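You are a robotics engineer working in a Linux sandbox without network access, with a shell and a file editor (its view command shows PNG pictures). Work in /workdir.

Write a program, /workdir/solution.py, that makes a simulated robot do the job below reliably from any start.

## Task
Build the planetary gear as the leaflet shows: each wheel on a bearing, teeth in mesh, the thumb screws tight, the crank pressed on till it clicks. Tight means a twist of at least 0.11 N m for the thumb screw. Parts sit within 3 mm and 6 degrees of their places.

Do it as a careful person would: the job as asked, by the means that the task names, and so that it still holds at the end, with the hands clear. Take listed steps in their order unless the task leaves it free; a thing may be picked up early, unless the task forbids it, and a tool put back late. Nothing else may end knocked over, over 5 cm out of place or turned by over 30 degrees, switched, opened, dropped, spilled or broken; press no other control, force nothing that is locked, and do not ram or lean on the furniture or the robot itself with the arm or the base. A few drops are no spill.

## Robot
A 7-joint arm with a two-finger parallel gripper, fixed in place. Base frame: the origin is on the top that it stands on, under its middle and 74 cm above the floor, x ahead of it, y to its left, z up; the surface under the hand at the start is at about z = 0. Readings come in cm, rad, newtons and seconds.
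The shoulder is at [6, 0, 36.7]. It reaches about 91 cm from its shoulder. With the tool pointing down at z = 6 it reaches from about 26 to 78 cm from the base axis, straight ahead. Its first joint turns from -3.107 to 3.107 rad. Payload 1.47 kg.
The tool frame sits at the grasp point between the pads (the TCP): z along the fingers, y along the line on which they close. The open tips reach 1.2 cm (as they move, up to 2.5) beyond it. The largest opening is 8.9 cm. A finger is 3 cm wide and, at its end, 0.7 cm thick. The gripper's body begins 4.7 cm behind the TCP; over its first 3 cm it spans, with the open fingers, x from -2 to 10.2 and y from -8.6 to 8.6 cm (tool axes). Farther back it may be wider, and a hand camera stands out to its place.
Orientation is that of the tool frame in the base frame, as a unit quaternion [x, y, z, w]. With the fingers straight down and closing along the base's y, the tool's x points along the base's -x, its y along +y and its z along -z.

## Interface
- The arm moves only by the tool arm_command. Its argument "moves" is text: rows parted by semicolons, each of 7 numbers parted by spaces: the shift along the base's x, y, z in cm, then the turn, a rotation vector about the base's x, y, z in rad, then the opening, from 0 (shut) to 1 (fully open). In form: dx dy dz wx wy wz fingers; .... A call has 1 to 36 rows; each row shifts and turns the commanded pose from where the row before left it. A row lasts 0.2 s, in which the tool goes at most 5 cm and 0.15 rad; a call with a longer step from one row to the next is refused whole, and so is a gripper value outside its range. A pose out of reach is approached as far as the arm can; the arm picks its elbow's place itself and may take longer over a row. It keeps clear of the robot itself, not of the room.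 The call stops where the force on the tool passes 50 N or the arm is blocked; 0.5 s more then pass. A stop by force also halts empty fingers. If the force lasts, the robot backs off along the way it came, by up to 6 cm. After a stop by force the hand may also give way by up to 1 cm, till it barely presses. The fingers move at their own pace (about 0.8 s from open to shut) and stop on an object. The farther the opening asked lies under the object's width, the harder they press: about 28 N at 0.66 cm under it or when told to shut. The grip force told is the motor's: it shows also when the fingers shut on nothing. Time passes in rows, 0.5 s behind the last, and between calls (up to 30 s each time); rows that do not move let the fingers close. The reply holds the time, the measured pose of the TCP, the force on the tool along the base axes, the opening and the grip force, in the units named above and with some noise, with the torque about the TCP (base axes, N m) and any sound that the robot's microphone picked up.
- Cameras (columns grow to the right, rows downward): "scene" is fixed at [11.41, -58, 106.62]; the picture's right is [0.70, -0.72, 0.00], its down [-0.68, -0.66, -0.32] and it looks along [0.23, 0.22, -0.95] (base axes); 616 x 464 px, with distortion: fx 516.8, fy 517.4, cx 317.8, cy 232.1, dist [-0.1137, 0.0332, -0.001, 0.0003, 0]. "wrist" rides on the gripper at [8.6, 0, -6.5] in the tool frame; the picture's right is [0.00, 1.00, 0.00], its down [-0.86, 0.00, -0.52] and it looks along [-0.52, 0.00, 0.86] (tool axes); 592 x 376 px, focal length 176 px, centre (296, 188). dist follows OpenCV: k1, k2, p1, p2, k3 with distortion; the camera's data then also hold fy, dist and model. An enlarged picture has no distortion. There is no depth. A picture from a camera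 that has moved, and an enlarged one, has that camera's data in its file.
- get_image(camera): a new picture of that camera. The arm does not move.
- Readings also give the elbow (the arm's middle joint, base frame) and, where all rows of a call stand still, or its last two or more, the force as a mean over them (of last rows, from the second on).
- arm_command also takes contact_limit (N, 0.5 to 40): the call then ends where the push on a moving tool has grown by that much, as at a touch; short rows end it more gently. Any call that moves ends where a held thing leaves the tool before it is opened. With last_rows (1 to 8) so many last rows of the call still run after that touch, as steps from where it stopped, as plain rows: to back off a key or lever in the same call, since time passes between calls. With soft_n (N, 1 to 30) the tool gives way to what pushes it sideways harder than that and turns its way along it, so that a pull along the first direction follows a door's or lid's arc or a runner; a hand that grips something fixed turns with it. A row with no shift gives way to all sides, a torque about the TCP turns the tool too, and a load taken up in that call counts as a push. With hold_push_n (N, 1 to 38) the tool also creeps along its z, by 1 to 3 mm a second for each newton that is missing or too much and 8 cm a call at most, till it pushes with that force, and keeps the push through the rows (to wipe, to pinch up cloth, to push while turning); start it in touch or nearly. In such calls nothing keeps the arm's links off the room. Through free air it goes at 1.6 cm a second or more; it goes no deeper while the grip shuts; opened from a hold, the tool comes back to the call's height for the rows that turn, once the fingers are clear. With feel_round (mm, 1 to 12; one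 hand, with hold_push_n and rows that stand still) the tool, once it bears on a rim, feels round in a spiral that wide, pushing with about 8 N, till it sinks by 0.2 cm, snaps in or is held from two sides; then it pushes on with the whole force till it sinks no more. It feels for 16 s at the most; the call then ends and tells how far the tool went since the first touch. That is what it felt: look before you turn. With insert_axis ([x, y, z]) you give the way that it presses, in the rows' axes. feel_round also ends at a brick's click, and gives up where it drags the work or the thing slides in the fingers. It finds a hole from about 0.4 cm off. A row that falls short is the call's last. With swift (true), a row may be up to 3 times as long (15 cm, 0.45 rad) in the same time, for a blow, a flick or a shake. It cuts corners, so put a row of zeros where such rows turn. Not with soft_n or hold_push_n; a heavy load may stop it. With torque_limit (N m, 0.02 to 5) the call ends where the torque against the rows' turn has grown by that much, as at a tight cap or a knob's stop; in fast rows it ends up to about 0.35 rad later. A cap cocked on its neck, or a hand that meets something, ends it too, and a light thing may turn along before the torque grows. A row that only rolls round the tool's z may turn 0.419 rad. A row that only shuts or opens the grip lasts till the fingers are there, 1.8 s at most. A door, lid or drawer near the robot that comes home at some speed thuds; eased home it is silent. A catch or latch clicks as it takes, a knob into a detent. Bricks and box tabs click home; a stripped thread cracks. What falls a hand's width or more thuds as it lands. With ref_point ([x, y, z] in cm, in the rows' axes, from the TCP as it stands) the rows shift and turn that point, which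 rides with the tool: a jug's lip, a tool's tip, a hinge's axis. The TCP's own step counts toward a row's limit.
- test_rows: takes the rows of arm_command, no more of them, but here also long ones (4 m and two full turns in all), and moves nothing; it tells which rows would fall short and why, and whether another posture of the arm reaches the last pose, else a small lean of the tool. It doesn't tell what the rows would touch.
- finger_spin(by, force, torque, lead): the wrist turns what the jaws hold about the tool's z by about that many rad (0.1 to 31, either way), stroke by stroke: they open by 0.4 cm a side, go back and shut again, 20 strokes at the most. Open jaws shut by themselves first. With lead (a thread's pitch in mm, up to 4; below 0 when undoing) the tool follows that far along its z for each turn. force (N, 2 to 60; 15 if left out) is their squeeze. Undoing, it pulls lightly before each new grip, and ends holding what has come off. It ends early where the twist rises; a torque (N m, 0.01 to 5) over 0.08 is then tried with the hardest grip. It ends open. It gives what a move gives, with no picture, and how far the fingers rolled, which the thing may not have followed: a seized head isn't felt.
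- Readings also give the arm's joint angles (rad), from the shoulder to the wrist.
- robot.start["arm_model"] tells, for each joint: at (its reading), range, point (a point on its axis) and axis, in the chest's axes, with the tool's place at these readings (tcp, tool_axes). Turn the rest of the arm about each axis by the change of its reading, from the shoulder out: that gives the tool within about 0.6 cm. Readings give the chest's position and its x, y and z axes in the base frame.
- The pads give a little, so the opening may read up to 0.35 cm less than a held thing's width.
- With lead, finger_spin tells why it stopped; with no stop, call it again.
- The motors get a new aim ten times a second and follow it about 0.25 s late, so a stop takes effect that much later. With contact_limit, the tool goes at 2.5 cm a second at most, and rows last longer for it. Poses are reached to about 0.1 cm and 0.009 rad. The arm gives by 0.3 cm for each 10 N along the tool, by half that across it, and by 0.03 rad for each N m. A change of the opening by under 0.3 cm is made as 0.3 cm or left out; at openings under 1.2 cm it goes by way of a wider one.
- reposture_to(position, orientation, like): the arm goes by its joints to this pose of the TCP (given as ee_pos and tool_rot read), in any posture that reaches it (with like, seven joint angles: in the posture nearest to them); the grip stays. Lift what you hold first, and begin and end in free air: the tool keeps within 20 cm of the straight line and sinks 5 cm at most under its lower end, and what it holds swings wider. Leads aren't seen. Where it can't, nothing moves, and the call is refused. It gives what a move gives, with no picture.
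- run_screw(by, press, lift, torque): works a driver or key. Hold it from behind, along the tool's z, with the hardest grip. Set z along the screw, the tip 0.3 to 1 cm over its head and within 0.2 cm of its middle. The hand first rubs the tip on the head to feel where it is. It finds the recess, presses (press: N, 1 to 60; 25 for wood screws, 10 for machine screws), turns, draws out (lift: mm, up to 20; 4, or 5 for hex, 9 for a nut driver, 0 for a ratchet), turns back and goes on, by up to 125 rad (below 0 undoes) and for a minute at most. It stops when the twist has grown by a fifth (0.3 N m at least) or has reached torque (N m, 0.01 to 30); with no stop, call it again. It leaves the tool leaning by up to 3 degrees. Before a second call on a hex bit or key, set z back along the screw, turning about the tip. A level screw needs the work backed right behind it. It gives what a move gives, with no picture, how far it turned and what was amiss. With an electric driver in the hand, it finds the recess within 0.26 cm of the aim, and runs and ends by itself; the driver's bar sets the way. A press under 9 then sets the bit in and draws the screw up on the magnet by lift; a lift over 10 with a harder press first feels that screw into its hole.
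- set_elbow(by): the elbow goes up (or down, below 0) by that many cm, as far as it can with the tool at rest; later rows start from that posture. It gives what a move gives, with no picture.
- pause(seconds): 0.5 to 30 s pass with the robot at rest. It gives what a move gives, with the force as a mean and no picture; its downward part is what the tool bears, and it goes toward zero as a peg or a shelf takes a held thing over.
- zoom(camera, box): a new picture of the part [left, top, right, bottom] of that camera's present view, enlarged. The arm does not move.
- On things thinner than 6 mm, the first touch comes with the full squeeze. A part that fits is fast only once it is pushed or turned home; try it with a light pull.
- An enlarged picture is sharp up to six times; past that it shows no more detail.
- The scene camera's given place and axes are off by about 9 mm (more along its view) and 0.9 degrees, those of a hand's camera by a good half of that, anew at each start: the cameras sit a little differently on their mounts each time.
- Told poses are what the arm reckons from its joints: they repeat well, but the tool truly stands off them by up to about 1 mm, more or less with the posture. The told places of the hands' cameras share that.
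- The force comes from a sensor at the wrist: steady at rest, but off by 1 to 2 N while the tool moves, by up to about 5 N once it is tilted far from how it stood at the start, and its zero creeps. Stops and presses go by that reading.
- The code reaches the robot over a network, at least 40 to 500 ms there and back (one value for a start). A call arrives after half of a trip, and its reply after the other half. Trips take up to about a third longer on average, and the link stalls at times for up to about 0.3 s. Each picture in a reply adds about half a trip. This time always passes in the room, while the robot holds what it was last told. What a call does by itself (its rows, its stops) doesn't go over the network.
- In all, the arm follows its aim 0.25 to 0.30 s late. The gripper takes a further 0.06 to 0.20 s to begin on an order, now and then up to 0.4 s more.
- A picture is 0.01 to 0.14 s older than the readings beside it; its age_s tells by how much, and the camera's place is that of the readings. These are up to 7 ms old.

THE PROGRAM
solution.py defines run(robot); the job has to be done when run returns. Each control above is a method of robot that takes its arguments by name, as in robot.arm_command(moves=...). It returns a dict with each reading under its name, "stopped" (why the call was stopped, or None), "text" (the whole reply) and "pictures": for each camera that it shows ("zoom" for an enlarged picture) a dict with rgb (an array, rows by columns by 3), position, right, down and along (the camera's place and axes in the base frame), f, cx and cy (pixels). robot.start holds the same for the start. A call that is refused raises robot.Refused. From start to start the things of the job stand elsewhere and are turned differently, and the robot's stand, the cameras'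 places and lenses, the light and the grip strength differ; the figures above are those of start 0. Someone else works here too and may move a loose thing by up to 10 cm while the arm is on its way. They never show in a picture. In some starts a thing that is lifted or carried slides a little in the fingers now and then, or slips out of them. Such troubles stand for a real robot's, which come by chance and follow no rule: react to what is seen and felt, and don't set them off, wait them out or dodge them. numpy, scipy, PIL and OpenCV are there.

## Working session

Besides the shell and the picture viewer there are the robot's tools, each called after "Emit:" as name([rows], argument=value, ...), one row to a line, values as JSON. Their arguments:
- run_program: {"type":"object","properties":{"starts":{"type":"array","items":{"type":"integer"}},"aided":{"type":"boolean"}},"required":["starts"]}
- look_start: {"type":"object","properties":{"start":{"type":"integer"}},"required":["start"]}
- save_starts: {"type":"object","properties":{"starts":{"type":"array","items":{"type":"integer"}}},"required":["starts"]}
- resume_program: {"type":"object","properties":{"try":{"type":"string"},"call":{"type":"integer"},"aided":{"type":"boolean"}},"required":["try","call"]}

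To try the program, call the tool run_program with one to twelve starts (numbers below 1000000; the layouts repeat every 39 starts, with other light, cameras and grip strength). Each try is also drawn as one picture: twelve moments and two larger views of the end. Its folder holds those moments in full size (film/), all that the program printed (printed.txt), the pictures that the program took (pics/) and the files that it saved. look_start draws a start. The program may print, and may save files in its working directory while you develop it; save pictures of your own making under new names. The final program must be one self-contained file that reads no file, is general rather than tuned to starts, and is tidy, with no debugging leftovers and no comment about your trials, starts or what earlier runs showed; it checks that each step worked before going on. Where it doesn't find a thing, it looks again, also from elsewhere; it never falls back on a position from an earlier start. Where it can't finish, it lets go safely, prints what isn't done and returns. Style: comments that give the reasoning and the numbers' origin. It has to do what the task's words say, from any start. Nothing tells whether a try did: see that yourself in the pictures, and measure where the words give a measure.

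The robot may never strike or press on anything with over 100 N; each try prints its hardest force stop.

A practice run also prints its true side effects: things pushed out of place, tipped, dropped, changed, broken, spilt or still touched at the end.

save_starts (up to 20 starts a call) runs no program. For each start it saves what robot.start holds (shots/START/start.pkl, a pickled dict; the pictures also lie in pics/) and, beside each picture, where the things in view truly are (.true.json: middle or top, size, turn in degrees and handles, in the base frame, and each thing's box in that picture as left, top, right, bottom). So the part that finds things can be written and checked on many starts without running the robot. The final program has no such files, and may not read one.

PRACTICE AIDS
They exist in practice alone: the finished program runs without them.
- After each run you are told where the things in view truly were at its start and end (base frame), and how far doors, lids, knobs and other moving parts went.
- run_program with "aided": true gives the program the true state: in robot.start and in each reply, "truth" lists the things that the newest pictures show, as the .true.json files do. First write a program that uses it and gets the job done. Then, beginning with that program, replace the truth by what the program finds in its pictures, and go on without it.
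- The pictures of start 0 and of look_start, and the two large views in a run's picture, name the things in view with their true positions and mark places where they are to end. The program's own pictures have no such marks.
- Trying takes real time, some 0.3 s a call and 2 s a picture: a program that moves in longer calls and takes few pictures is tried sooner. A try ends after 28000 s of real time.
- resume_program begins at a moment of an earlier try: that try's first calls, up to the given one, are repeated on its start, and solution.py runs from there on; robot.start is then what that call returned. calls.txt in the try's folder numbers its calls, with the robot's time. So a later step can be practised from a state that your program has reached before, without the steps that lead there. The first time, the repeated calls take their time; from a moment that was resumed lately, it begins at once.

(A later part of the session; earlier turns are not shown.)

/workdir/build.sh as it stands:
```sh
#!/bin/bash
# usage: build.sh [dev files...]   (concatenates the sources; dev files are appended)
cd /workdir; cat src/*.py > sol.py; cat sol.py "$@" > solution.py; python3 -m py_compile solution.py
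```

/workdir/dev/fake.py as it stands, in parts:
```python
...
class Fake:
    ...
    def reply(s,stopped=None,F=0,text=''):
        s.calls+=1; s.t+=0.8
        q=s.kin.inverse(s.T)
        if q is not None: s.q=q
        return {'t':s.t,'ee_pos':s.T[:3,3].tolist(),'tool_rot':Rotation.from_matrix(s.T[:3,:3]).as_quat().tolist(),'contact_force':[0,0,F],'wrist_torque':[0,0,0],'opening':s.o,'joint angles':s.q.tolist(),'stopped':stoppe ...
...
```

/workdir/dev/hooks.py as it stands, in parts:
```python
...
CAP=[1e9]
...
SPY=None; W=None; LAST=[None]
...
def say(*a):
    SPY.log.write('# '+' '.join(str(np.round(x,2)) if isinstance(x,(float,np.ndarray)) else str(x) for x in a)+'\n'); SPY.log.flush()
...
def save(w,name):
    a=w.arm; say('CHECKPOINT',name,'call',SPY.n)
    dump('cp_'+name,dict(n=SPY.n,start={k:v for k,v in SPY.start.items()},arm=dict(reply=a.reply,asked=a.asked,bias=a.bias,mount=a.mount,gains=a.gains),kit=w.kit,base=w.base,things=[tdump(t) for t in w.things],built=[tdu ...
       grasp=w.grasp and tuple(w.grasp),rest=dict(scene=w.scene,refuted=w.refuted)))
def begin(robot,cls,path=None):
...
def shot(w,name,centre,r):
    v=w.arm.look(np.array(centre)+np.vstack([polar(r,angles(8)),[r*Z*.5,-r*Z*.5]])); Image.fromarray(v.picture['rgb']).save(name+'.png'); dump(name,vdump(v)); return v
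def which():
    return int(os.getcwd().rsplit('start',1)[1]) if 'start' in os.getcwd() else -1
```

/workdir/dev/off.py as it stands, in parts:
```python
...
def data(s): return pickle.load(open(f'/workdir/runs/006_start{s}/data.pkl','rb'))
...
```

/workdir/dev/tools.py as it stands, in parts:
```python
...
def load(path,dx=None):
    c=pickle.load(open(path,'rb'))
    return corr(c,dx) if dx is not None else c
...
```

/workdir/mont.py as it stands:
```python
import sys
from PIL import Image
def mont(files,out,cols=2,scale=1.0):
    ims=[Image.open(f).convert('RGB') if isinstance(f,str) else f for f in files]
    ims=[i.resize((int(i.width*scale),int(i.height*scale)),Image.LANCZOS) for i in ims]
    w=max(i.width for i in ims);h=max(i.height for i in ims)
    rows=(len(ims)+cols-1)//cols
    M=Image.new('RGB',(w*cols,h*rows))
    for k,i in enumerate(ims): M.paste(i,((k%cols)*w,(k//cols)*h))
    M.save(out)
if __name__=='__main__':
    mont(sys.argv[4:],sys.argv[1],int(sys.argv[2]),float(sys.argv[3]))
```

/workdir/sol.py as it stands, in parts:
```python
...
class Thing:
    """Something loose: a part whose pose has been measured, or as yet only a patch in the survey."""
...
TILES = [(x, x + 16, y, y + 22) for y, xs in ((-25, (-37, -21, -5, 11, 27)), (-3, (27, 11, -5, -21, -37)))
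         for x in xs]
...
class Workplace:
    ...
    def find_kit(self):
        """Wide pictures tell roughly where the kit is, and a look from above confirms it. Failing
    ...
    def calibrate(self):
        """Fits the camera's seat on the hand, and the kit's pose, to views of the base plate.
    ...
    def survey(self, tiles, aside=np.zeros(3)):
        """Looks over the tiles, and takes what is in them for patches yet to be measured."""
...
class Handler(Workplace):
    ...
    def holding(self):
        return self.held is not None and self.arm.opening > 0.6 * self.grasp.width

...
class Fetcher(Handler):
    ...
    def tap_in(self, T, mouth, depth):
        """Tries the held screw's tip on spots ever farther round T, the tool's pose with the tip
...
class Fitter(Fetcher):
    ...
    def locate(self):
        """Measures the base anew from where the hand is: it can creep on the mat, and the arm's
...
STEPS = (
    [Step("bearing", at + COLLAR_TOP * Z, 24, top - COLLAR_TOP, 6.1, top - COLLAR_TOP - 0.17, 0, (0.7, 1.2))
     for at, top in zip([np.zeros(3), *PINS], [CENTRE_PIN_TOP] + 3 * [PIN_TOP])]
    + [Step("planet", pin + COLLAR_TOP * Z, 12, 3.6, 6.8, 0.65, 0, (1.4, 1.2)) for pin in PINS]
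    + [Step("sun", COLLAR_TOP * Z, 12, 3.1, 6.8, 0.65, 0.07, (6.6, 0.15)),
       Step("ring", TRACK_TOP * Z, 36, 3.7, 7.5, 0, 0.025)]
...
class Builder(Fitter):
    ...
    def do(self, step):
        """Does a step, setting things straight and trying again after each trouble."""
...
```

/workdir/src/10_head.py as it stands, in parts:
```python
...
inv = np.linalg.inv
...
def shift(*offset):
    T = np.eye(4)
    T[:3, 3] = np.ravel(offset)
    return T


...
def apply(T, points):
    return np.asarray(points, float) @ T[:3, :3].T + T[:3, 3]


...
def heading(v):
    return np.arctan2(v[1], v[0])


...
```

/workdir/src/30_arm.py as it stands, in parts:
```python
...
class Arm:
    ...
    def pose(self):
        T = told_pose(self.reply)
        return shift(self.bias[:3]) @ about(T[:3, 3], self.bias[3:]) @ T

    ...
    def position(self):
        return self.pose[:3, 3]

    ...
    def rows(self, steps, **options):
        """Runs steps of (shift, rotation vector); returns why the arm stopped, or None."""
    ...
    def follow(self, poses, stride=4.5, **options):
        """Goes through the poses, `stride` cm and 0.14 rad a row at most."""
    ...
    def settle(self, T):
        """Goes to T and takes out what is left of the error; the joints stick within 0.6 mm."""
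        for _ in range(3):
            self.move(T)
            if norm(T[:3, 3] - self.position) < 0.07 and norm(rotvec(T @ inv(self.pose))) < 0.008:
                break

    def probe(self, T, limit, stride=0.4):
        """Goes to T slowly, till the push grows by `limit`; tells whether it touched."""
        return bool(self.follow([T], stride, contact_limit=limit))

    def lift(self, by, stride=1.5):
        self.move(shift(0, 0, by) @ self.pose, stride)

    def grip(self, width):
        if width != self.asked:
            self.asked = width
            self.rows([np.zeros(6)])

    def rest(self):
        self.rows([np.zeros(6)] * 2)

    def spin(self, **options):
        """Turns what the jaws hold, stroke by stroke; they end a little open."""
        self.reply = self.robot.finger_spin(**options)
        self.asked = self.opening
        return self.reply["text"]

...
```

```bash
cd /workdir; cat src/72_fetch.py src/75_fit.py src/80_build.py src/90_run.py
```

```text
# ---------------------------------------------------------------- fetching a part the right way up

class Fetcher(Handler):
    """Finds a part and ends up holding it from above, turning it over on the way if need be."""

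    def find(self, kind, passed_over=()):
        """A measured part of that kind. If none is known, the table is searched again tile by tile,
        at last from the sides too, which shows what the gear hides."""
        here = apply(inv(self.kit), self.arm.position if self.scene is None else self.scene)
        nearest = sorted(TILES, key=lambda tile: norm(np.reshape(tile, (2, 2)).mean(1) - here[:2]))
        looks = [(tile, np.zeros(3)) for tile in nearest + OUTER_TILES]
        looks += [(tile, self.kit[:3, :3] @ aside) for aside in ((7, 4, -4), (-7, -4, -4)) for tile in nearest]
        while True:
            least = 0.3 if len(looks) > 2 * len(TILES) else 0.02
            known = [t for t in self.things if t.kind == kind and t.merit > least and t not in passed_over]
            if known:
                thing = max(known, key=lambda t: (t.measured, t.merit))
                likely = thing.merit > 0.5
                if self.in_rack(thing) or self.examine(thing):
                    return thing
                if likely:   # it may have been moved, by 10 cm at most
                    self.survey_round(thing.middle, 10)
            elif looks and not passed_over:
                tile, aside = looks.pop(0)
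                self.survey([tile], aside)
                if kind == "screw" and len(looks) == 2 * len(TILES):   # the fingers try the rack
                    self.things += [Thing(kind, socket) for socket in self.sockets(self.heights())]
            else:
                return None

    def neighbours(self, thing, reach):
        points = thing.points[::4]
        gaps = [(min(map(other.distance, points[cv2.convexHull(points[:, :2].astype(np.float32), returnPoints=False).ravel()])), other)
                for other in self.things if other is not thing]
        return [other for gap, other in sorted(gaps, key=first) if gap < reach]

    def measure_neighbours(self, thing, reach):
        for other in self.neighbours(thing, reach):
            if other in self.things and not other.measured and other.merit > 0.3:
                self.examine(other)

    def spots_for(self, kind, near, heights):
        """Places on the mat that are clear all round, the roomiest in easy reach first."""
        radius = np.ptp(np.vstack(SOLIDS[kind]), axis=0).max() / 2 + 0.8
        spots, spare = heights.free_spots(radius)
        reach = norm((spots - self.arm.kin.shoulder)[:, :2], axis=1)
        costs = 0.03 * norm(spots - near, axis=1) - np.minimum(spare, 4) + 0.3 * np.maximum(abs(reach - 47) - 11, 0)
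        # What rolls off the mat's edge there would fall from the table.
        costs += 0.5 * np.maximum(MAT[2] + 7 - apply(inv(self.kit), spots)[:, 1], 0)
        chosen = []
        for spot in spots[np.argsort(costs)]:
            if len(chosen) < 14 and all(norm(spot - other) > 6 for other in chosen):
                chosen.append(spot)
        return chosen

    def sockets(self, heights):
        """Poses for a screw in those sockets of the rack that are free."""
        tops = [self.kit @ shift(*at, RACK_TOP) for at in RACK_SOCKETS]
        return [top @ shift(0, 0, -RACK_DEPTH) for top in tops if heights.gap(top[None, :3, 3], 1.0) > -0.1]

    def ways_to_move(self, thing, heights):
        """Functions that give the goals for a grasp: standing the part up, else laying it where it
        can be stood up from. The hand leans by some 60 degrees for that, and needs a bare lane."""
        kind, spots = thing.kind, self.spots_for(thing.kind, thing.middle, heights)
        ends = (Z, -Z) if kind in ("spacer", "bearing") else (Z,)
        plumb = [grasp for grasp in grasps_of(Thing(kind, np.eye(4))) if grasp.plumb][:24:2]
        handy = (spot for spot in spots if any(
            self.strain(resting(kind, Z, spot, 0) @ g.pose, (g.width + 1.2,), heights) < 1 for g in plumb))
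        stands = [resting(kind, up, spot, a) for spot in itertools.islice(handy, 6) for up in ends for a in angles(12)]
        if kind == "screw":
            stands = [socket @ turn(a * Z) for socket in self.sockets(heights) for a in angles(16)]

        @functools.lru_cache(maxsize=None)
        def layings(*up):
            poses = [resting(kind, np.array(up), spot, a) for spot in spots for a in angles(12)]
            steep = (grasp for grasp in grasps_of(Thing(kind, poses[0]))
                     if self.best_goal(inv(grasp.pose), grasp.width, stands, heights, np.inf)[1] is not None)
            steep = list(itertools.islice(steep, 6))
            good = (T for T in poses if any(self.strain(T @ g.pose, (g.width + 1.2,), heights) < 2 for g in steep))
            return list(itertools.islice(good, 16))

        def standing(grasp):
            return stands

        def lying(grasp):
            across = unit(np.cross(Z, grasp.pose[:3, 1]))
            return layings(*across) + layings(*-across) if abs(grasp.up[2]) > 0.7 else layings(*grasp.up)

        return [standing, lying] if spots and kind in ON_ITS_SIDE and thing.pose[2, 2] < 0.7 else [standing]

    def move_part(self, thing):
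        """Sets a part down elsewhere, better placed for taking. Tells whether there was a way."""
        heights = self.heights(thing)
        for goals_for in self.ways_to_move(thing, heights):
            pick = self.plan(thing, grasps_of(thing), goals_for, heights)
            note("plan", thing.kind, goals_for.__name__, pick)
            if pick:
                self.pick(thing, pick)
                goals = goals_for(pick.grasp)
                if thing.kind == "screw" and goals[0][2, 2] > 0.9:
                    self.stand_in_rack(goals)
                else:
                    self.set_down(self.carry(goals, 3.0))
                return True
        return False

    def fetch(self, kind, goals):
        """Ends holding a part of that kind along its axis, so that it can be put at one of the goals."""
        passed_over = []
        for _ in range(10):
            thing = self.find(kind, passed_over)
            if thing is None and not passed_over:
                raise Lost(f"no {kind} is to be found")
            if thing is None:   # each of them is hemmed in
                in_the_way = [other for other in self.neighbours(passed_over[0], 9) if other.measured and other.merit]
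                if not any(self.move_part(other) for other in in_the_way[:4]):
                    raise Trouble(f"the fingers cannot get at the {kind}")
                passed_over = []
                continue
            for reach in (3.0, 9.0):
                self.measure_neighbours(thing, reach)
                plumb = [grasp for grasp in grasps_of(thing) if grasp.plumb]
                pick = self.plan(thing, plumb, lambda grasp: goals, self.heights(thing))
                note("plan", kind, "direct", pick)
                if pick:
                    return self.pick(thing, pick)
                if self.move_part(thing):
                    break
            else:
                passed_over.append(thing)
        raise Trouble(f"the {kind} could not be stood up")

    def tap_in(self, T, mouth, depth):
        """Tries the held screw's tip on spots ever farther round T, the tool's pose with the tip
        `mouth` down its hole, till it goes in by `depth`. Dragging it would swing it in the pads."""
        arm = self.arm
        along, across = unit(np.cross(T[:3, 1], Z)), T[:3, 1]
        grid = [np.array([i + j / 2, 0.87 * j]) * 0.1 for i in range(-6, 7) for j in range(-3, 4)]
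        arm.settle(shift(0, 0, mouth + 0.3) @ T)
        # The picture that found the hole is least sure along the camera's view.
        for a, b in sorted(grid, key=lambda spot: np.hypot(spot[0], 1.6 * spot[1]))[:36]:
            over = shift(a * along + b * across) @ T
            arm.follow([shift(0, 0, T[2, 3] + mouth + 0.3 - arm.position[2]) @ arm.pose,
                        shift(0, 0, mouth + 0.3) @ over, shift(0, 0, mouth + 0.3) @ over,
                        shift(0, 0, mouth - depth - 0.15) @ over], 0.3, contact_limit=2.5)
            note("tap", np.array([a, b]), arm.position - T[:3, 3] - mouth * Z)
            if not self.holding():
                break
            if arm.position[2] < T[2, 3] + mouth - depth:
                return
        raise Trouble("the screw's tip did not find the hole")

    def stand_in_rack(self, goals):
        """A screw cannot stand by itself, and it is taken aslant from where it lies: the rack holds
        it while the hand changes its grip."""
        arm = self.arm
        goal = self.carry(goals, RACK_DEPTH + 6.0)
        bosses = apply(self.kit, np.vstack([cylinder(1.0, RACK_TOP, RACK_TOP, at, 8) for at in RACK_SOCKETS]))
        views, covers = [], []
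        for hover in (6.0, 3.0):
            arm.move(shift(0, 0, RACK_DEPTH + hover) @ goal @ inv(self.held.pose))
            views.append(arm.look(bosses[norm(bosses - goal[:3, 3], axis=1) < 3]))
            covers.append(arm.fingers_in(views[-1]) | silhouette(views[-1], arm.pose @ self.held.pose, self.held.solid))
        cues = [unhidden(cue, cover) for cue, cover in zip(grey_cues(views, socket_curves), covers)]
        socket, share = refine(cues, goal, shift(goal[:3, 3]), (0.25, 0.25, 0.12, 1e-4, 1e-4, 1e-4), (20, 12, 8, 5, 3, 2))
        note("socket", share, socket, goal, views)
        if share < 0.7:   # the head of another screw would hide it
            self.things.append(Thing("screw", goal))
            raise Trouble("the socket of the rack is not to be seen")
        self.check_hold()
        self.tap_in(socket @ inv(self.held.pose), RACK_DEPTH, 0.4)
        arm.probe(shift(0, 0, -0.6) @ arm.pose, 2.5, 0.3)
        note("racked", apply(inv(self.kit), (arm.pose @ self.held.pose)[:3, 3]))
        self.let_go()
        self.things.append(Thing("screw", shift(socket[:3, 3])))
        arm.lift(3.5)


# ---------------------------------------------------------------- putting parts in their places

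class Fitter(Fetcher):
    """Brings a held part down onto its seat, and presses it home if it is a tight fit."""

    def locate(self):
        """Measures the base anew from where the hand is: it can creep on the mat, and the arm's
        own error differs by a millimetre from posture to posture."""
        arm = self.arm
        view = arm.look(apply(self.base, np.vstack([polar(6.8, angles(12), TRACK_TOP), PINS + PIN_TOP * Z])))
        low = high = arm.fingers_in(view)
        if self.held:
            low = high = low | silhouette(view, arm.pose @ self.held.pose, self.held.solid)
        for part in self.built[1:]:
            mask = silhouette(view, self.base @ part.pose, part.solid)
            low, high = low | mask, high | mask if part.kind in ("sun", "screw", "crank") else high
        track, pins = grey_cues([view], track_curves, pin_curves)
        x, share = fit_edges([unhidden(track, low), unhidden(pins, high)], lambda x: level(self.base, x), np.zeros(4),
                             np.array([0.2, 0.2, 0.1, 0.01]), (8, 5, 3, 2, 2))
        note("locate", x, share, view)
        if share > 0.4:
            self.base = level(self.base, x)

    def loading_step(self, down):
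        """Under load the arm springs mostly about its shoulder, so outwards as well as up, and
        would drag the base along. This step of the aim adds load and no side force."""
        lever = self.arm.position - self.arm.kin.shoulder
        return down * np.r_[0.8 * lever[2] * lever[:2] / (lever[:2] @ lever[:2]), -1]

    def stir(self, radius, axis, twist_by, load=0.2):
        """Bears lightly on the part and takes it once round a small circle, turning it to and fro
        about its axis, so that its chamfers catch; then lets the load and the side force off."""
        arm = self.arm
        arm.rest()
        zero, start, step = arm.force, arm.pose, self.loading_step(load)
        poses = [shift(step)] + [shift(step + polar(radius, a)) @ about(axis, twist_by * np.sin(a) * Z) for a in angles(8)]
        arm.follow([P @ start for P in poses + [shift(step)] * 3])
        force = arm.force - zero
        note("stir", radius, arm.position - start[:3, 3], force)
        arm.rows([np.r_[np.clip(0.025 * force * [1, 1, 0], -0.2, 0.2) - self.loading_step(0.04 * force[2]), 0, 0, 0]])

    def push(self, seat, limit, stride=0.35, to_click=False):
        """From a light touch, pushes straight down in short steps till the TCP bottoms at the
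        height `seat`, or it clicks, or the force reaches the limit; then eases off.
        Returns the height left."""
        arm = self.arm
        arm.rest()
        zero, spring, loading, clicks = arm.force, np.zeros(3), 1.0, arm.clicks
        for _ in range(40):
            force, before = arm.force - zero, arm.position
            if force[2] > limit or before[2] < seat - 0.35:
                break
            down = np.clip((limit + 1 - force[2]) * 0.04, 0.08, stride)   # the arm yields 0.4 mm/N
            if loading < 0.2 and before[2] > seat + 0.9:
                down = 0.7
            step = self.loading_step(loading * down) - (1 - loading) * down * Z
            step[:2] += np.clip(0.02 * force[:2], -0.15, 0.15)
            stopped = arm.rows([np.r_[step, 0, 0, 0], np.zeros(6), np.zeros(6)])
            spring = np.zeros(3) if stopped else spring + step - (arm.position - before)
            loading = np.clip(1 - 1.5 * (before - arm.position)[2] / down, 0, 1)
            note("step", arm.position[2] - seat, arm.force - zero, arm.position[:2], arm.opening)
            bottomed = loading > 0.6 and arm.force[2] - zero[2] > force[2] + 10 * down and arm.position[2] < seat + 0.15
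            if (arm.clicks > clicks if to_click else bottomed) or (stopped and LET_SLIP not in stopped):
                break
        left = arm.position[2] - seat
        arm.rows([np.r_[-spring / 3, 0, 0, 0]] * 3)
        return left

    def press(self, part, spot, opening, start, limit=44):
        """Presses a part home with the finger tips on a spot of it, which stands at most `start`
        above its place. Returns how far above its place the spot ended."""
        arm, heights = self.arm, self.heights()
        heights.clear(apply(self.base @ part.pose, spot), 0.7)   # a pin may rise between the tips

        def tool(roll):
            tips = apply(self.base @ part.pose, spot)
            return shift(tips + tip_reach(opening) * Z) @ turn((heading(arm.kin.shoulder - tips) + roll) * Z) @ turn(PI * X)

        # The tips hold best against side forces that run across their closing axis.
        roll = min(PI + angles(24), key=lambda a: self.strain(shift(0, 0, 0.2) @ tool(a), (opening,), heights) + 2 * abs(np.sin(a)))
        hover = shift(0, 0, start + 2.0) @ tool(roll)
        arm.lift(max(0.5, hover[2, 3] - arm.position[2]))
        arm.grip(opening)
        if norm(hover[:3, 3] - arm.position) < 2 and abs(arm.joints - arm.kin.inverse(hover)).max() < 1.7 and part.kind != "crank":
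            arm.move(hover)
        else:
            self.travel(hover)
        self.locate()
        T = tool(roll)
        arm.settle(shift(0, 0, start + 0.4) @ T)
        arm.probe(shift(0, 0, -0.4) @ T, 3)
        left = self.push(T[2, 3], limit, to_click=part.kind == "crank")
        arm.lift(start + 2.0 - left, 1.0)
        note("pressed", left)
        return left

    def work_in(self, seat, step):
        """Lowers the held part onto its seat, stirring it where it catches, till it is down or a
        tight fit has taken hold of it. Returns the height left."""
        arm = self.arm
        T = self.base @ seat @ inv(self.held.pose)
        arm.settle(shift(0, 0, step.entry + 0.3) @ T)
        radius = 0.18
        for _ in range(7):
            before = arm.position[2] - T[2, 3]
            arm.probe(shift(0, 0, -before - 0.4) @ arm.pose, 3)
            left = arm.position[2] - T[2, 3]
            note("lowered", left, (arm.position - T[:3, 3])[:2])
            if left < 0.2 or radius > 0.4 or not self.holding():
                break
            self.stir(radius, apply(self.base, seat[:3, 3]), step.twist * radius / 0.18, 0.3 if step.bites else 0.2)
            if arm.position[2] - T[2, 3] < step.bites:
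                break
            radius += 0.08 * (arm.position[2] - T[2, 3] > before - 0.6)
        return self.push(T[2, 3], 9, 0.25)


# ---------------------------------------------------------------- the leaflet's steps

# place: of the part's underside, in the plate's frame; turns: how many headings are alike;
# entry: the height above that place at which the part can first touch; hover: from where the
# pins are in sight past it; bites: the height under which a tight fit holds it (0 for a loose
# one); twist: how far to turn it to and fro where it catches; tips: where the finger tips bear
# on it to press it home, and their opening.
Step = collections.namedtuple("Step", "kind place turns entry hover bites twist tips", defaults=(0, 0, None))
SPACER_SEAT = COLLAR_TOP + 0.7
CARRIER_SEAT = SPACER_SEAT + 2.2
SUN_SHOULDER, SUN_TOP = COLLAR_TOP + 5.35, COLLAR_TOP + 6.6
STEPS = (
    [Step("bearing", at + COLLAR_TOP * Z, 24, top - COLLAR_TOP, 6.1, top - COLLAR_TOP - 0.17, 0, (0.7, 1.2))
     for at, top in zip([np.zeros(3), *PINS], [CENTRE_PIN_TOP] + 3 * [PIN_TOP])]
    + [Step("planet", pin + COLLAR_TOP * Z, 12, 3.6, 6.8, 0.65, 0, (1.4, 1.2)) for pin in PINS]
    + [Step("sun", COLLAR_TOP * Z, 12, 3.1, 6.8, 0.65, 0.07, (6.6, 0.15)),
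       Step("ring", TRACK_TOP * Z, 36, 3.7, 7.5, 0, 0.025)]
    + [Step("spacer", pin + SPACER_SEAT * Z, 24, 2.9, 6.5) for pin in PINS]
    + [Step("carrier", CARRIER_SEAT * Z, 3, 3.7, 6.0, 0, 0.03)]
    + [Step("screw", pin + (PIN_TOP - 1.0) * Z, 24, 1.0, 5.5) for pin in PINS]
    + [Step("crank", SUN_SHOULDER * Z, 1, 1.25, 4.0, 1.1, 0, (1.27, 1.2))])


class Builder(Fitter):
    def planets_heading(self):
        """The mean heading of the planets' teeth, from their pattern of colour round each pin."""
        view = self.picture_of(apply(self.base, polar(6.5, angles(12), 4.0)), 20)
        if view is None:
            raise Trouble("the planets cannot be seen")
        colour, around = colourfulness(view.rgb, "planet"), angles(360)
        teeth = [(sample(colour, view.project(apply(self.base, pin + polar(1.9, around, COLLAR_TOP + 0.9)))[None])[0]
                  * np.exp(12j * around)).mean() for pin in PINS]
        note("teeth", np.degrees(np.angle(teeth) / 12), np.abs(teeth), view)
        return np.angle(sum(teeth)) / 12

    def seats(self, step):
        """The poses in which the part is right. Of 12 : 12 : 36 teeth, a gap has to face a tooth."""
        yaw = PIN_ANGLES[0] if step.kind == "carrier" else 0
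        if step.kind in ("sun", "ring"):
            planets = self.planets_heading()
            yaw = PI / 12 - planets if step.kind == "sun" else (planets - PI / 12) / 3
        return [shift(step.place) @ turn((yaw + a) * Z) for a in angles(step.turns)]

    def fit(self, step):
        seats = self.seats(step)
        self.fetch(step.kind, [self.base @ seat for seat in seats])
        seat = inv(self.base) @ self.carry([self.base @ seat for seat in seats], step.hover)
        self.locate()
        if step.kind == "screw":
            return self.screw_in(seat, step)
        left = self.work_in(seat, step)
        note("worked", step.kind, left)
        if not self.holding() or not -0.3 < left < max(step.bites + 0.1, 0.3):
            raise Trouble(f"the {step.kind} stopped {left:.1f} cm above its place")
        self.let_go()
        part = Thing(step.kind, seat)
        self.built.append(part)
        if step.tips:
            for _ in range(3):
                left = self.press(part, step.tips[0] * Z, step.tips[1], max(left, 0) + 0.3)
                if left < 0.15:
                    break
            if abs(left) > 0.3:
                self.built.remove(part)
                raise Trouble(f"pressed down, the {step.kind} was {left:.1f} cm off its height")
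        else:
            self.arm.lift(step.entry + 1.5)
        note("built", part)

    def screw_in(self, seat, step):
        arm = self.arm
        self.tap_in(self.base @ seat @ inv(self.held.pose), step.entry, 0.15)
        self.let_go()
        self.built.append(Thing("screw", seat))
        for _ in range(6):
            if "tight" in arm.spin(by=31, torque=0.15, lead=0.7):
                break
        arm.lift(4.0)

    def recover(self):
        """Leaves the hand empty and clear after a trouble, and looks at what has become of things."""
        arm = self.arm
        if self.held and not self.holding():
            self.held, self.scene = None, arm.position
        if self.held:
            arm.lift(3.0)
            kind, heights = self.held.kind, self.heights()
            spots = self.spots_for(kind, arm.position, heights)
            goals = [resting(kind, up, spot, a) for up in (self.grasp.up, Z) for spot in spots for a in angles(12)]
            goal = self.best_goal(self.held.pose, self.grasp.width, goals, heights, 1.0)[1]
            if goal is None:
                raise Trouble(f"there is nowhere to put the {kind} down")
            self.travel(shift(0, 0, 3) @ goal @ inv(self.held.pose))
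            self.set_down(goal)
            return
        arm.lift(max(0.5, 15 - arm.position[2]))
        if self.scene is not None:
            self.survey_round(self.scene, 11)

    def do(self, step):
        """Does a step, setting things straight and trying again after each trouble."""
        troubled = False
        for _ in range(8):
            try:
                if troubled:
                    self.recover()
                return self.fit(step)
            except Lost:
                raise
            except (Trouble, self.robot.Refused) as trouble:
                print(f"{step.kind}: {trouble}")
                note("TROUBLE", trouble)
                troubled = True
        raise Trouble(f"the {step.kind} could not be fitted")

    def withdraw(self):
        """Ends with an empty hand, well above the table."""
        for attempt in (self.recover, self.let_go):
            try:
                if self.held:
                    attempt()
            except (Trouble, self.robot.Refused) as trouble:
                print(trouble)
        self.arm.follow([shift(0, 0, max(3, 25 - self.arm.position[2])) @ self.arm.pose])


def run(robot):
    builder, to_do = Builder(robot), list(STEPS)
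    try:
        builder.find_kit()
        builder.calibrate()
        builder.survey(TILES)
        while to_do:
            builder.do(to_do[0])
            to_do.pop(0)
        print("The planetary gear is built.")
    except (Trouble, robot.Refused) as trouble:
        print(f"Stopped because {trouble}. Not fitted: {', '.join(step.kind for step in to_do)}.")
    builder.withdraw()
```

```bash
cd /workdir; cat dev/hooks.py dev/a1.py dev/fake.py dev/ed.py dev/lg.sh
```

```text
# ---- development only
import pickle, time, sys, os, traceback
from PIL import Image
np.set_printoptions(suppress=True,precision=2,linewidth=200)
USUAL={'stopped','text','t','ee_pos','tool_rot','contact_force','mean force','wrist_torque','opening','gripper_force','joint angles','elbow',"joints allow a turn about the tool's z of",'chest position','chest axes','pictures','truth'}
CAP=[1e9]
class Timeout(Exception): pass
class Spy:
    def __init__(s,robot): s._r=robot; s.start=robot.start; s.Refused=robot.Refused; s.n=0; s.truth=robot.start.get('truth'); s.log=open('log.txt','w'); s.t=0
    def __getattr__(s,k):
        f=getattr(s._r,k)
        def g(**a):
            if s.t>CAP[0]: CAP[0]=1e9; raise Timeout()
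            s.n+=1; r=f(**a)
            if r.get('truth'): s.truth=r['truth']
            if 'ee_pos' in r:
                s.t=r['t']; m=a.get('moves',''); extra={i:j for i,j in r.items() if i not in USUAL and not i.startswith('stopped')}
                tail=r['text'].split(']]')[-1].strip().replace('\n',' | ').replace('the force on the tool changed by as much as was asked','touch').split('; the commanded')[0]
                s.log.write(f"{s.n} {k[:7]} {m.count(';')+1} {dict((i,j) for i,j in a.items() if i not in('moves','like','position','orientation')) or ''} t{r['t']} {r['ee_pos']} F{r['contact_force']} T{r['wrist_torque']} o{r['opening']} g{r['gripper_force']} q{np.round(r['joint angles'],1).tolist()} {tail} {extra or ''}\n".replace(', ',' '))
                if extra: say('EXTRA',extra)
            else: s.log.write(f"{s.n} {k}\n")
            s.log.flush(); return r
        return g
SPY=None; W=None; LAST=[None]
def six(T): return np.r_[T[:3,3],rotvec(T)]
def say(*a):
    SPY.log.write('# '+' '.join(str(np.round(x,2)) if isinstance(x,(float,np.ndarray)) else str(x) for x in a)+'\n'); SPY.log.flush()
def draw(name,view,pts):
    im=cv2.resize(view.picture['rgb'],None,fx=2,fy=2,interpolation=cv2.INTER_CUBIC)
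    for u in np.clip(view.project(pts),-9,5e3)*2-.5: cv2.circle(im,(int(round(u[0])),int(round(u[1]))),1,(255,0,255),-1)
    Image.fromarray(im).save(name+'.jpg',quality=88)
def curve(kind,view,pose): return apply(pose,(seal_curves(view,pose) if kind=='bearing' else outline(view,pose,SHAPES[kind],0,spacing=8))[0])
def note(what,*a):
    if SPY is None: return
    n=SPY.n
    if what=='examine':
        say(what,n,a[0],float(a[1]),'merit',float(a[3].merit),(inv(W.kit)@(a[3].pose if a[2] is None else a[2]))[:3,3],*(() if a[2] is None else ('tilt',np.degrees(slant(a[2])))))
        if all(a[4]): dump(f'ex{n}',dict(kind=a[0],thing=tdump(a[3]),views=[vdump(v) for v in a[4]],pose=a[2],kit=W.kit))
        if a[2] is not None: draw(f'ex{n}',a[4][0],curve(a[0],a[4][0],a[2]))
    elif what=='fit':
        kind,g,pose,old,pivot,view=a; say('fit',n,kind,float(g),six(inv(pivot)@pose@inv(old)@pivot))
        dump(f'fit{n}',dict(kind=kind,pose=pose,old=old,pivot=pivot,view=vdump(view),tool=W.arm.pose,opening=W.arm.opening,kit=W.kit)); draw(f'fit{n}',view,curve(kind,view,pose))
    elif what=='locate':
        say(what,n,a[0][:3],round(a[0][3],3),float(a[1])); view=a[2]; T=level(W.base,a[0])
        dump(f'loc{n}',dict(view=vdump(view),kit=W.base,x=a[0],tool=W.arm.pose,opening=W.arm.opening,held=tdump(W.held),built=[tdump(t) for t in W.built[1:]]))
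        draw(f'loc{n}',view,apply(T,np.vstack([track_curves(view,T)[0],pin_curves(view,T)[0][::3]])))
    elif what=='socket':
        say(what,n,float(a[0]),(a[1]-a[2])[:3,3]); dump(f'soc{n}',dict(views=[vdump(v) for v in a[3]],goal=a[2],socket=a[1],held=tdump(W.held),tool=W.arm.pose))
        for i,v in enumerate(a[3]): draw(f'soc{n}_{i}',v,apply(a[1],socket_curves(v,a[1])[0]))
    elif what=='teeth': say(what,n,a[0],a[1]); dump(f'teeth{n}',dict(view=vdump(a[2]),base=W.base)); Image.fromarray(a[2].picture['rgb']).save(f'teeth{n}.png')
    elif what=='picked': say(what,a[0],a[1],six(a[2]@inv(a[3])))
    elif what=='plan': say(what,a[0],a[1],a[2] and ('cost',round(float(a[2].grasp.cost),2),'open',round(a[2].opening,2),'z.up',round(float(a[2].grasp.pose[:3,2]@a[2].grasp.up),2),'cam',round(float(a[2].grasp.pose[:3,0]@a[2].grasp.up),2)))
    elif what=='survey': say(what,len(a[0]),[(t.kind[:3],*np.round(apply(inv(W.kit),t.middle)[:2]).astype(int).tolist(),round(float(t.merit),1)) for t in a[1] if t.merit>.25])
    elif what=='built': say('BUILT',a[0].kind,'t',SPY.t,'base',(inv(W.kit)@W.base)[:3,3],round(heading((inv(W.kit)@W.base)[:3,0]),3))
    else: say(what,*a)
def dump(name,obj): pickle.dump(obj,open(name+'.pkl','wb'))
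def vdump(v): return dict(picture=v.picture,mount=np.r_[(inv(v.told)@v.camera)[:3,3],rotvec(inv(v.told)@v.camera)],gains=v.gains)
def tdump(t): return None if t is None else dict(t.__dict__)
def tload(d):
    if d is None: return None
    t=object.__new__(Thing); t.__dict__.update(d); return t
def save(w,name):
    a=w.arm; say('CHECKPOINT',name,'call',SPY.n)
    dump('cp_'+name,dict(n=SPY.n,start={k:v for k,v in SPY.start.items()},arm=dict(reply=a.reply,asked=a.asked,bias=a.bias,mount=a.mount,gains=a.gains),kit=w.kit,base=w.base,things=[tdump(t) for t in w.things],built=[tdump(t) for t in w.built],held=tdump(w.held),
       grasp=w.grasp and tuple(w.grasp),rest=dict(scene=w.scene,refuted=w.refuted)))
def begin(robot,cls,path=None):
    global SPY,W
    SPY=Spy(robot)
    if path is None:
        W=cls(SPY); return W
    d=pickle.load(open(path,'rb')); SPY.start=d['start']; SPY.n=d['n']; W=w=cls(SPY); w.arm.__dict__.update(d['arm']); w.set_kit(d['kit'])
    w.things=[tload(t) for t in d['things']]; w.built=[tload(t) for t in d['built']] or w.built; w.base=d.get('base',w.kit); w.held=tload(d['held']); w.__dict__.update(d['rest']); w.maps=Survey(w.kit)
    w.grasp=d.get('grasp') and Grasp(*d['grasp'])
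    w.arm.rest(); return w
def shot(w,name,centre,r):
    v=w.arm.look(np.array(centre)+np.vstack([polar(r,angles(8)),[r*Z*.5,-r*Z*.5]])); Image.fromarray(v.picture['rgb']).save(name+'.png'); dump(name,vdump(v)); return v
def which():
    return int(os.getcwd().rsplit('start',1)[1]) if 'start' in os.getcwd() else -1
class Dev(Builder):
    def planets_heading(s):
        return Builder.planets_heading(s) if any(p.kind=='planet' for p in s.built) else 0.
    def screw_in(s,seat,step):
        arm=s.arm; T=s.base@seat@inv(s.held.pose); n=SPY.n
        try: s.tap_in(T,step.entry,0.15)
        except Trouble as e:
            say('NOHOLE',e)
            if not s.holding(): raise
            arm.lift(.4); arm.settle(shift(0,0,step.entry+.3)@T)
        arm.probe(shift(0,0,-1.0)@arm.pose,3,.3); say('tip at',apply(inv(s.base),(arm.pose@s.held.pose)[:3,3])-seat[:3,3]*[1,1,0])
        c=apply(s.base,seat[:3,3])+2*Z; shot(s,f'sc{n}_0',c,2); z0=arm.position[2]
        s.held=None; s.built.append(Thing('screw',seat))
        for i in range(7):
            t0=SPY.t; text=arm.spin(by=6.3 if i<2 else 31,torque=.15,lead=.7)
            say('SPIN',i,round(SPY.t-t0),round(arm.position[2]-z0,2),repr(text[:120]),'...',repr(text.split(']]')[-1]),arm.reply['stopped'])
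            shot(s,f'sc{n}_{i+1}',c,2)
            if i>1 and SPY.t-t0<12: break
        arm.lift(4.0); s.locate()
def run(robot):
    w=begin(robot,Dev); n=which(); print('start',n); CAP[0]=900
    idx={0:range(13),6:range(13),16:range(13),17:range(13),42:[0,7,16],45:[0,7,16],55:[0,7,16],43:[13,14,15],56:[13,14,15],
         39:[1,2,3,9,10,11,12,13,14],51:[1,2,3,9,10,11,12,13,14]}.get(n,range(13))
    try:
        w.find_kit(); w.calibrate(); w.survey(TILES)
        for i in idx:
            save(w,str(i)); w.do(STEPS[i]); shot(w,f'after{i}',apply(w.base,(0,0,5)),7); print(i,STEPS[i].kind,round(SPY.t),w.arm.clicks,end='; ')
    except Exception as e:
        print('END',repr(e),traceback.format_exc()[-500:] if not isinstance(e,(Trouble,Timeout)) else '')
    CAP[0]=1e9; w.arm.follow([shift(0,0,12)@w.arm.pose])
"""Dry run: kinematic fake robot, perfect perception, collision check against the true heights."""
import sys; sys.path.insert(0,'/workdir/dev')
from off import *
import sol, traceback
FITS=pickle.load(open('/workdir/dev/fits.pkl','rb'))
class Fake:
    class Refused(Exception): pass
    def __init__(s,n):
        s.start=Dummy(n).start; s.kin=Kinematics(s.start); s.T=told_pose(s.start); s.q=np.array(s.start['joint angles']); s.o=8.87; s.t=0; s.calls=0
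        s.floor=-99; s.width=0; s.aim=None; s.hit=set(); s.ctx=''; s.pics=0; s.check=None
    def reply(s,stopped=None,F=0,text=''):
        s.calls+=1; s.t+=0.8
        q=s.kin.inverse(s.T)
        if q is not None: s.q=q
        return {'t':s.t,'ee_pos':s.T[:3,3].tolist(),'tool_rot':Rotation.from_matrix(s.T[:3,:3]).as_quat().tolist(),'contact_force':[0,0,F],'wrist_torque':[0,0,0],'opening':s.o,'joint angles':s.q.tolist(),'stopped':stopped,'text':text}
    def arm_command(s,moves,contact_limit=None,**k):
        rows=np.array([[float(v) for v in r.split()] for r in moves.split(';')]); assert len(rows)<=36 and np.isfinite(rows).all()
        pen=getattr(s,'pen',0)
        for r in rows:
            assert norm(r[:3])<=5 and (norm(r[3:6])<=0.15 or (not r[:3].any() and norm(r[3:6])<=.419)),r
            s.t+=max(0.2,norm(r[:3])/2.5) if contact_limit else 0.2
            o=max(r[6]*8.88,s.width); s.t+=abs(o-s.o)*0.1; s.o=o
            s.T=shift(r[:3]-pen*Z)@about(s.T[:3,3],r[3:6])@s.T
            pen=max(0,s.floor-s.T[2,3]); s.T[2,3]+=pen
            if s.check: s.check()
            if pen and contact_limit: s.pen=0; return s.reply('touch')
        s.pen=pen
        return s.reply(F=pen/0.04,text='click' if pen>.5 and 'crank' in s.ctx else '')
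    def finger_spin(s,**k): s.t+=60; s.o=2.7; s.width=0; return s.reply(text='tight')
    def reposture_to(s,position,orientation,like):
        s.T=told_pose(dict(ee_pos=position,tool_rot=orientation)); s.t+=3; return s.reply()
    def zoom(s,camera,box):
        p=dict(s.start['pictures']['wrist']); C=s.T@CAMERA; k=592/(box[2]-box[0]); s.t+=.5; s.pics+=1
        p.update(right=C[:3,0],down=C[:3,1],along=C[:3,2],position=C[:3,3],f=p['f']*k,cx=(p['cx']-box[0])*k,cy=(p['cy']-box[1])*k); p.pop('fy',0)
        return {'pictures':{'zoom':p}}
def dry(n,steps=None,verbose=False):
    D=data(n); kit=D['kit']; R=Fake(n)
    truth=[Thing(k,T) for k,v in FITS.items() for s,T,_ in v if s==n and k!='bearing']
    truth+=[Thing('bearing',kit@shift(*at,1.4)) for at in BEARING_PEGS]
    for t in D['truth']:
        if t['name']=='planet gear' and min(norm((np.array(t['centre'])-x.middle)[:2]) for x in truth if x.kind=='planet')>1:
            truth.append(Thing('planet',shift(np.array(t['centre'])-.7*Z)@turn(rad(t['yaw'])*Z)))
    sol.measure=lambda kind,views,near,kit:(lambda t:(t.pose.copy(),.9) if t and norm((t.middle-near)[:2])<3 else (None,0))(min([t for t in truth if t.kind==kind],key=lambda t:norm(t.middle-near),default=None))
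    def note(what,*a):
        if what=='plan': (verbose or not a[2] or a[1]!='direct') and print('   plan',a[0],a[1],a[2] and (round(a[2].grasp.cost,2),round(a[2].opening,1),round(float(a[2].grasp.pose[:3,0]@a[2].grasp.up),2)))
        elif what in('TROUBLE',) or (what=='goal' and a[0]>1): print('  ',what,*a)
    sol.note=note; sol.refine=lambda cues,T,*a:(T,.9)
    class B(Builder):
        def survey(s,tiles,aside=np.zeros(3)):
            def add(*a): pass
            s.maps.add=add; Builder.survey(s,tiles,aside)
        def part_fitter(s,thing,margin=.4):
            f=Builder.part_fitter(s,thing,margin)
            return lambda start,pivot,spread:(start,.9)
        def heights(s,without=None): return Builder.heights(s,without)
        def locate(s): b=s.base; Builder.locate(s); s.base=b
        def planets_heading(s): Builder.planets_heading(s); return 0.
        def pick(s,thing,pick):
            t=min(truth,key=lambda t:norm(t.middle-thing.middle)); R.skip=t; s.hmap=None; assert norm(t.middle-thing.middle)<.5
            g=s.arm.grip
            def grip(w):
                if w==0: R.width=pick.grasp.width
                g(w)
            s.arm.grip=grip
            try: Builder.pick(s,thing,pick)
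            finally: s.arm.grip=g
            truth.remove(t)
        def let_go(s):
            t=Builder.let_go(s); R.width=0; R.floor=-99
            if norm((t.middle-s.base[:3,3])[:2])>7: truth.append(Thing(t.kind,t.pose@about((0,0,1.105),PI*X) if t.kind=='spacer' and t.pose[2,2]<-.7 else t.pose)); R.skip=truth[-1]
            s.hmap=None; return t
        def move_part(s,thing):
            if verbose: at=inv(kit)@thing.pose; print('   move',thing.kind,at[:3,3],'axis',at[:3,2],'reach',round(norm((thing.middle-s.arm.kin.shoulder)[:2])),'rel heading',round(wrap(heading(thing.pose[:3,2])-heading(s.arm.kin.shoulder-thing.middle)),2))
            return Builder.move_part(s,thing)
        def recover(s): raise Lost('stop')
        def set_down(s,goal): R.floor=(goal@inv(s.held.pose))[2,3]; Builder.set_down(s,goal)
        def work_in(s,seat,step): R.floor=(s.base@seat@inv(s.held.pose))[2,3]+max(step.bites-.15,0); return Builder.work_in(s,seat,step)
        def tap_in(s,T,mouth,depth): R.floor=T[2,3]; return Builder.tap_in(s,T,mouth,depth)
        def press(s,part,spot,opening,start,limit=44):
            R.floor=apply(s.base@part.pose,spot)[2]+tip_reach(opening); r=Builder.press(s,part,spot,opening,start,limit); R.floor=-99; return r
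    w=B(R); w.set_kit(kit); w.maps=Survey(kit); w.hmap=None; R.skip=None
    for b,d in D['survey']: w.maps.add(b,vload(d),kit,[])
    def check():
        if w.hmap is None:
            w.hmap=w.fixed.copy()
            for t in truth:
                if t is not R.skip: w.hmap.add(t.pose,t.solid)
            for t in w.built: w.hmap.add(w.base@t.pose,t.solid)
        g=w.hmap.gap(apply(R.T,np.vstack(hand_points(round(R.o,1)))),0.0)
        if g<-0.08 and R.ctx not in R.hit: R.hit.add(R.ctx); print('   COLLISION',R.ctx,round(g,2),apply(inv(kit),R.T[:3,3]),R.o,[f.name for f in traceback.extract_stack() if 'sol.py' in f.filename][-6:])
    R.check=check
    w.survey(TILES); times=[round(R.t)]
    for i,step in enumerate(STEPS):
        if steps and step.kind not in steps: w.built.append(Thing(step.kind,shift(step.place)@turn(PIN_ANGLES[0]*Z*(step.kind=='carrier')))); continue
        R.ctx=f'{step.kind}{i}'; t0=R.t; c0=time.time(); w.hmap=None
        try: w.do(step)
        except Trouble as e: print('   FAILED',R.ctx,e); break
        times.append((step.kind[:2],round(R.t-t0),round(time.time()-c0)))
    w.withdraw(); print(n,'t',round(R.t),'calls',R.calls,'pics',R.pics,' '.join(str(t).replace(' ','').replace("'",'') for t in times),flush=True)
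if __name__=='__main__':
    for n in [int(a) for a in sys.argv[1].split(',')]: dry(n,sys.argv[2].split(',') if len(sys.argv)>2 else None,len(sys.argv)>3)
def sub(path, old, new, count=1):
    s=open('/workdir/'+path).read()
    assert s.count(old)>=1, (path, old[:70])
    open('/workdir/'+path,'w').write(s.replace(old,new) if count==0 else s.replace(old,new,count))
def between(path, a, b, new):
    s=open('/workdir/'+path).read(); i=s.index(a); j=s.index(b,i) if b else len(s)
    open('/workdir/'+path,'w').write(s[:i]+new+s[j:])
#!/bin/bash
# lg.sh run_start from to  : notes between two call numbers;  add "all" for the calls too
awk -v a=$2 -v b=$3 -v all=$4 '/^[0-9]/{n=$1; if(all&&n>=a&&n<=b)print; next} n>=a&&n<=b&&!/EXTRA \{.stopped/' /workdir/runs/$1/log.txt | sed "s/{'stopped in row.*//; s/  */ /g; s/\[ /[/g; s/ \]/]/g; s/-0\. /0 /g; s/0\. /0 /g; s/arm_com //; s/'contact_limit': /lim/" | cut -c1-${W:-150}
```

```bash
cd /workdir; ./build.sh; (time python3 dev/fake.py 0 > /tmp/f0.txt 2>&1 &) ; time python3 dev/fake.py 10; sleep 5; cat /tmp/f0.txt
```

```text
   goal 1.216837595459843
   plan planet direct None
   plan planet standing (0.6, 5.3, -0.2)
   plan spacer direct None
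   plan spacer standing None
   plan spacer lying (np.float64(0.82), 2.5, 0.26)
   plan spacer direct None
   plan spacer standing (np.float64(1.81), 2.5, 0.87)
   plan carrier direct None
   plan carrier standing (1.05, 3.2, 0.34)
   plan screw direct None
   plan screw standing (np.float64(1.61), 3.1, 0.87)
   plan screw direct None
   plan screw standing None
   plan screw lying (3.5, 3.7, 0.3)
   plan screw direct None
   plan screw standing (np.float64(2.31), 3.1, 0.79)
   plan screw direct None
   plan screw standing None
   plan screw lying (np.float64(0.56), 3.1, 0.0)
   plan screw direct None
   plan screw standing (np.float64(1.67), 3.1, 0.79)
   plan crank direct None
   plan crank standing None
   plan crank lying (np.float64(0.56), 2.7, 0.0)
   plan crank direct None
   plan crank standing (np.float64(1.28), 2.7, -0.5)
10 t 1403 calls 639 pics 173 30 (be,59,2) (be,51,2) (be,53,2) (be,54,2) (pl,52,3) (pl,95,11) (pl,56,3) (su,55,3) (ri,39,6) (sp,33,2) (sp,67,4) (sp,121,46) (ca,69,2) (sc,153,11) (sc,122,5) (sc,164,12) (cr,128,6)
   goal 1.2087367737758064
   plan bearing direct None
   plan bearing standing (0.6, 3.4, -0.2)
   plan spacer direct None
   plan spacer standing (1.05, 2.5, 0.34)
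   plan spacer direct None
   plan spacer standing (1.05, 2.5, 0.34)
   plan screw direct None
   plan screw standing (np.float64(1.28), 3.1, -0.5)
   goal 1.256674102059959
   COLLISION screw13 -0.13 [ 22.94  -13.      3.523] 1.9 ['fetch', 'move_part', 'stand_in_rack', 'probe', 'follow', 'rows']
   plan screw direct None
   plan screw standing (np.float64(1.47), 3.1, 0.79)
   plan screw direct None
   plan screw standing (np.float64(1.67), 3.1, 0.79)
   plan crank direct None
   plan crank standing None
   plan crank lying (np.float64(0.56), 2.7, 0.0)
   plan crank direct None
   plan crank standing (np.float64(1.28), 2.7, -0.5)
0 t 1219 calls 566 pics 145 30 (be,52,3) (be,56,2) (be,93,7) (be,59,2) (pl,65,3) (pl,52,3) (pl,50,3) (su,54,3) (ri,34,6) (sp,36,3) (sp,64,10) (sp,68,9) (ca,31,1) (sc,130,6) (sc,114,6) (sc,116,7) (cr,113,11)
real	1m28.848s
user	1m32.662s
sys	0m0.641s

real	2m6.025s
user	2m5.380s
sys	0m0.816s
```

```bash
cd /workdir; ls runs; ls shots | head -100 | tr '\n' ' '; python3 - <<'E'
import pickle
F=pickle.load(open('dev/fits.pkl','rb'))
import sys; sys.path.insert(0,'dev')
from off import *
for n in range(20):
    try: D=data(n)
    except Exception as e: continue
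    kit=D['kit']
    print(n,'kit',np.round(kit[:2,3]),round(np.degrees(heading(kit[:3,0]))),[(np.round(apply(inv(kit),T[:3,3]),0).tolist(),round(float(T[2,2]),1)) for s,T,_ in F['screw'] if s==n],[(round(float(T[2,2]),1)) for s,T,_ in F['crank'] if s==n])
E
```

```text
002_start0
003_start13
004_start0
005_start1
005_start19
006_start0
006_start10
006_start12
006_start16
006_start17
006_start2
006_start3
006_start4
006_start6
006_start8
007_start3
008_start3
009_start3
010_start3
011_start3
012_start3
013_start0
013_start16
013_start17
013_start39
013_start42
013_start43
013_start45
013_start51
013_start55
013_start56
013_start6
0 1 10 11 12 13 14 15 16 17 18 19 2 3 39 4 40 41 42 43 44 45 46 47 48 49 5 50 51 52 53 54 55 56 57 58 6 7 78 79 8 80 81 82 83 84 85 86 87 88 89 9 90 91 92 93 94 95 96 97 0 kit [ 40. -29.] -45 [([-2.0, -17.0, 2.0], 0.0), ([2.0, -12.0, 2.0], 0.0), ([21.0, -5.0, 2.0], 0.0)] [-0.1]
2 kit [ 33. -36.] -45 [([24.0, -9.0, 2.0], 0.0), ([29.0, -12.0, 2.0], 0.0), ([30.0, -5.0, 1.0], 0.0)] [-0.0]
3 kit [49. -7.] 0 [([10.0, 8.0, 2.0], 0.0), ([22.0, -5.0, 2.0], 0.0), ([22.0, 10.0, 2.0], 0.0)] [-0.0]
4 kit [ 33. -36.] -45 [([10.0, -13.0, 2.0], 0.0), ([15.0, -19.0, 2.0], 0.0), ([16.0, -8.0, 2.0], 0.0)] [-0.0]
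6 kit [48. -2.] 0 [([10.0, 11.0, 2.0], 0.0), ([19.0, -15.0, 2.0], 0.0), ([25.0, 11.0, 2.0], 0.0)] [0.0]
8 kit [43. -2.] 0 [([3.0, 12.0, 2.0], 0.0), ([14.0, -16.0, 2.0], 0.0), ([20.0, -19.0, 1.0], 0.0)] [-0.0]
10 kit [49. -7.] 0 [([-13.0, -17.0, 2.0], 0.0), ([16.0, -1.0, 2.0], 0.0), ([26.0, -23.0, 1.0], 0.0)] [-0.0]
12 kit [12. 48.] 90 [([-12.0, -5.0, 2.0], 0.0), ([6.0, -10.0, 2.0], 0.0), ([5.0, 12.0, 2.0], 0.0)] [-0.0]
16 kit [48.  3.] 0 [([1.0, -9.0, 2.0], 0.0), ([17.0, 2.0, 2.0], 0.0), ([24.0, -10.0, 2.0], 0.0)] [-0.0]
17 kit [ 33. -36.] -45 [([12.0, -9.0, 2.0], 0.0), ([22.0, -3.0, 2.0], 0.0), ([29.0, 3.0, 2.0], 0.0)] [0.0]
```

```bash
cd /workdir; cat > dev/a1.py <<'E'
class Dev(Builder):
    def planets_heading(s):
        return Builder.planets_heading(s) if any(p.kind=='planet' for p in s.built) else 0.
    def screw_in(s,seat,step):
        arm=s.arm; T=s.base@seat@inv(s.held.pose); n=SPY.n
        try: s.tap_in(T,step.entry,0.15)
        except Trouble as e:
            say('NOHOLE',e)
            if not s.holding(): raise
            arm.lift(.4); arm.settle(shift(0,0,step.entry+.3)@T)
        arm.probe(shift(0,0,-1.0)@arm.pose,3,.3); say('tip at',apply(inv(s.base),(arm.pose@s.held.pose)[:3,3])-seat[:3,3]*[1,1,0])
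        c=apply(s.base,seat[:3,3])+2*Z; shot(s,f'sc{n}_0',c,2); z0=arm.position[2]
        s.held=None; s.built.append(Thing('screw',seat))
        for i in range(8):
            t0=SPY.t; text=arm.spin(by=[1.0,5.3,12.6][i] if i<3 else 31,torque=.15,lead=.8)
            say('SPIN',i,round(SPY.t-t0),round(arm.position[2]-z0,2),repr(text[:160]),'...',repr(text.split(']]')[-1]),arm.reply['stopped'])
            shot(s,f'sc{n}_{i+1}',c,2)
            if i>2 and SPY.t-t0<20: break
        o=arm.opening; arm.grip(0); arm.rest()
        for i in range(5):
            if arm.rows([np.r_[0,0,0,0,0,-.02]]*2+[np.zeros(6)]*2) or abs(arm.reply['wrist_torque'][2])>.14: break
        arm.grip(o); arm.lift(4.0); s.locate()
def run(robot):
    w=begin(robot,Dev); n=which(); print('start',n); CAP[0]=600
    idx={42:[0,7,16],45:[0,7,16]}.get(n,[13,14,15])
    try:
        w.find_kit(); w.calibrate(); w.survey(TILES)
        for i in idx:
            save(w,str(i)); w.do(STEPS[i]); shot(w,f'after{i}',apply(w.base,(0,0,5)),7); print(i,STEPS[i].kind,round(SPY.t),w.arm.clicks,end='; ')
    except Exception as e:
        print('END',repr(e),traceback.format_exc()[-500:] if not isinstance(e,(Trouble,Timeout)) else '')
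    CAP[0]=1e9; w.arm.follow([shift(0,0,12)@w.arm.pose])
E
./build.sh dev/hooks.py dev/a1.py
```

```text
(no output)
```

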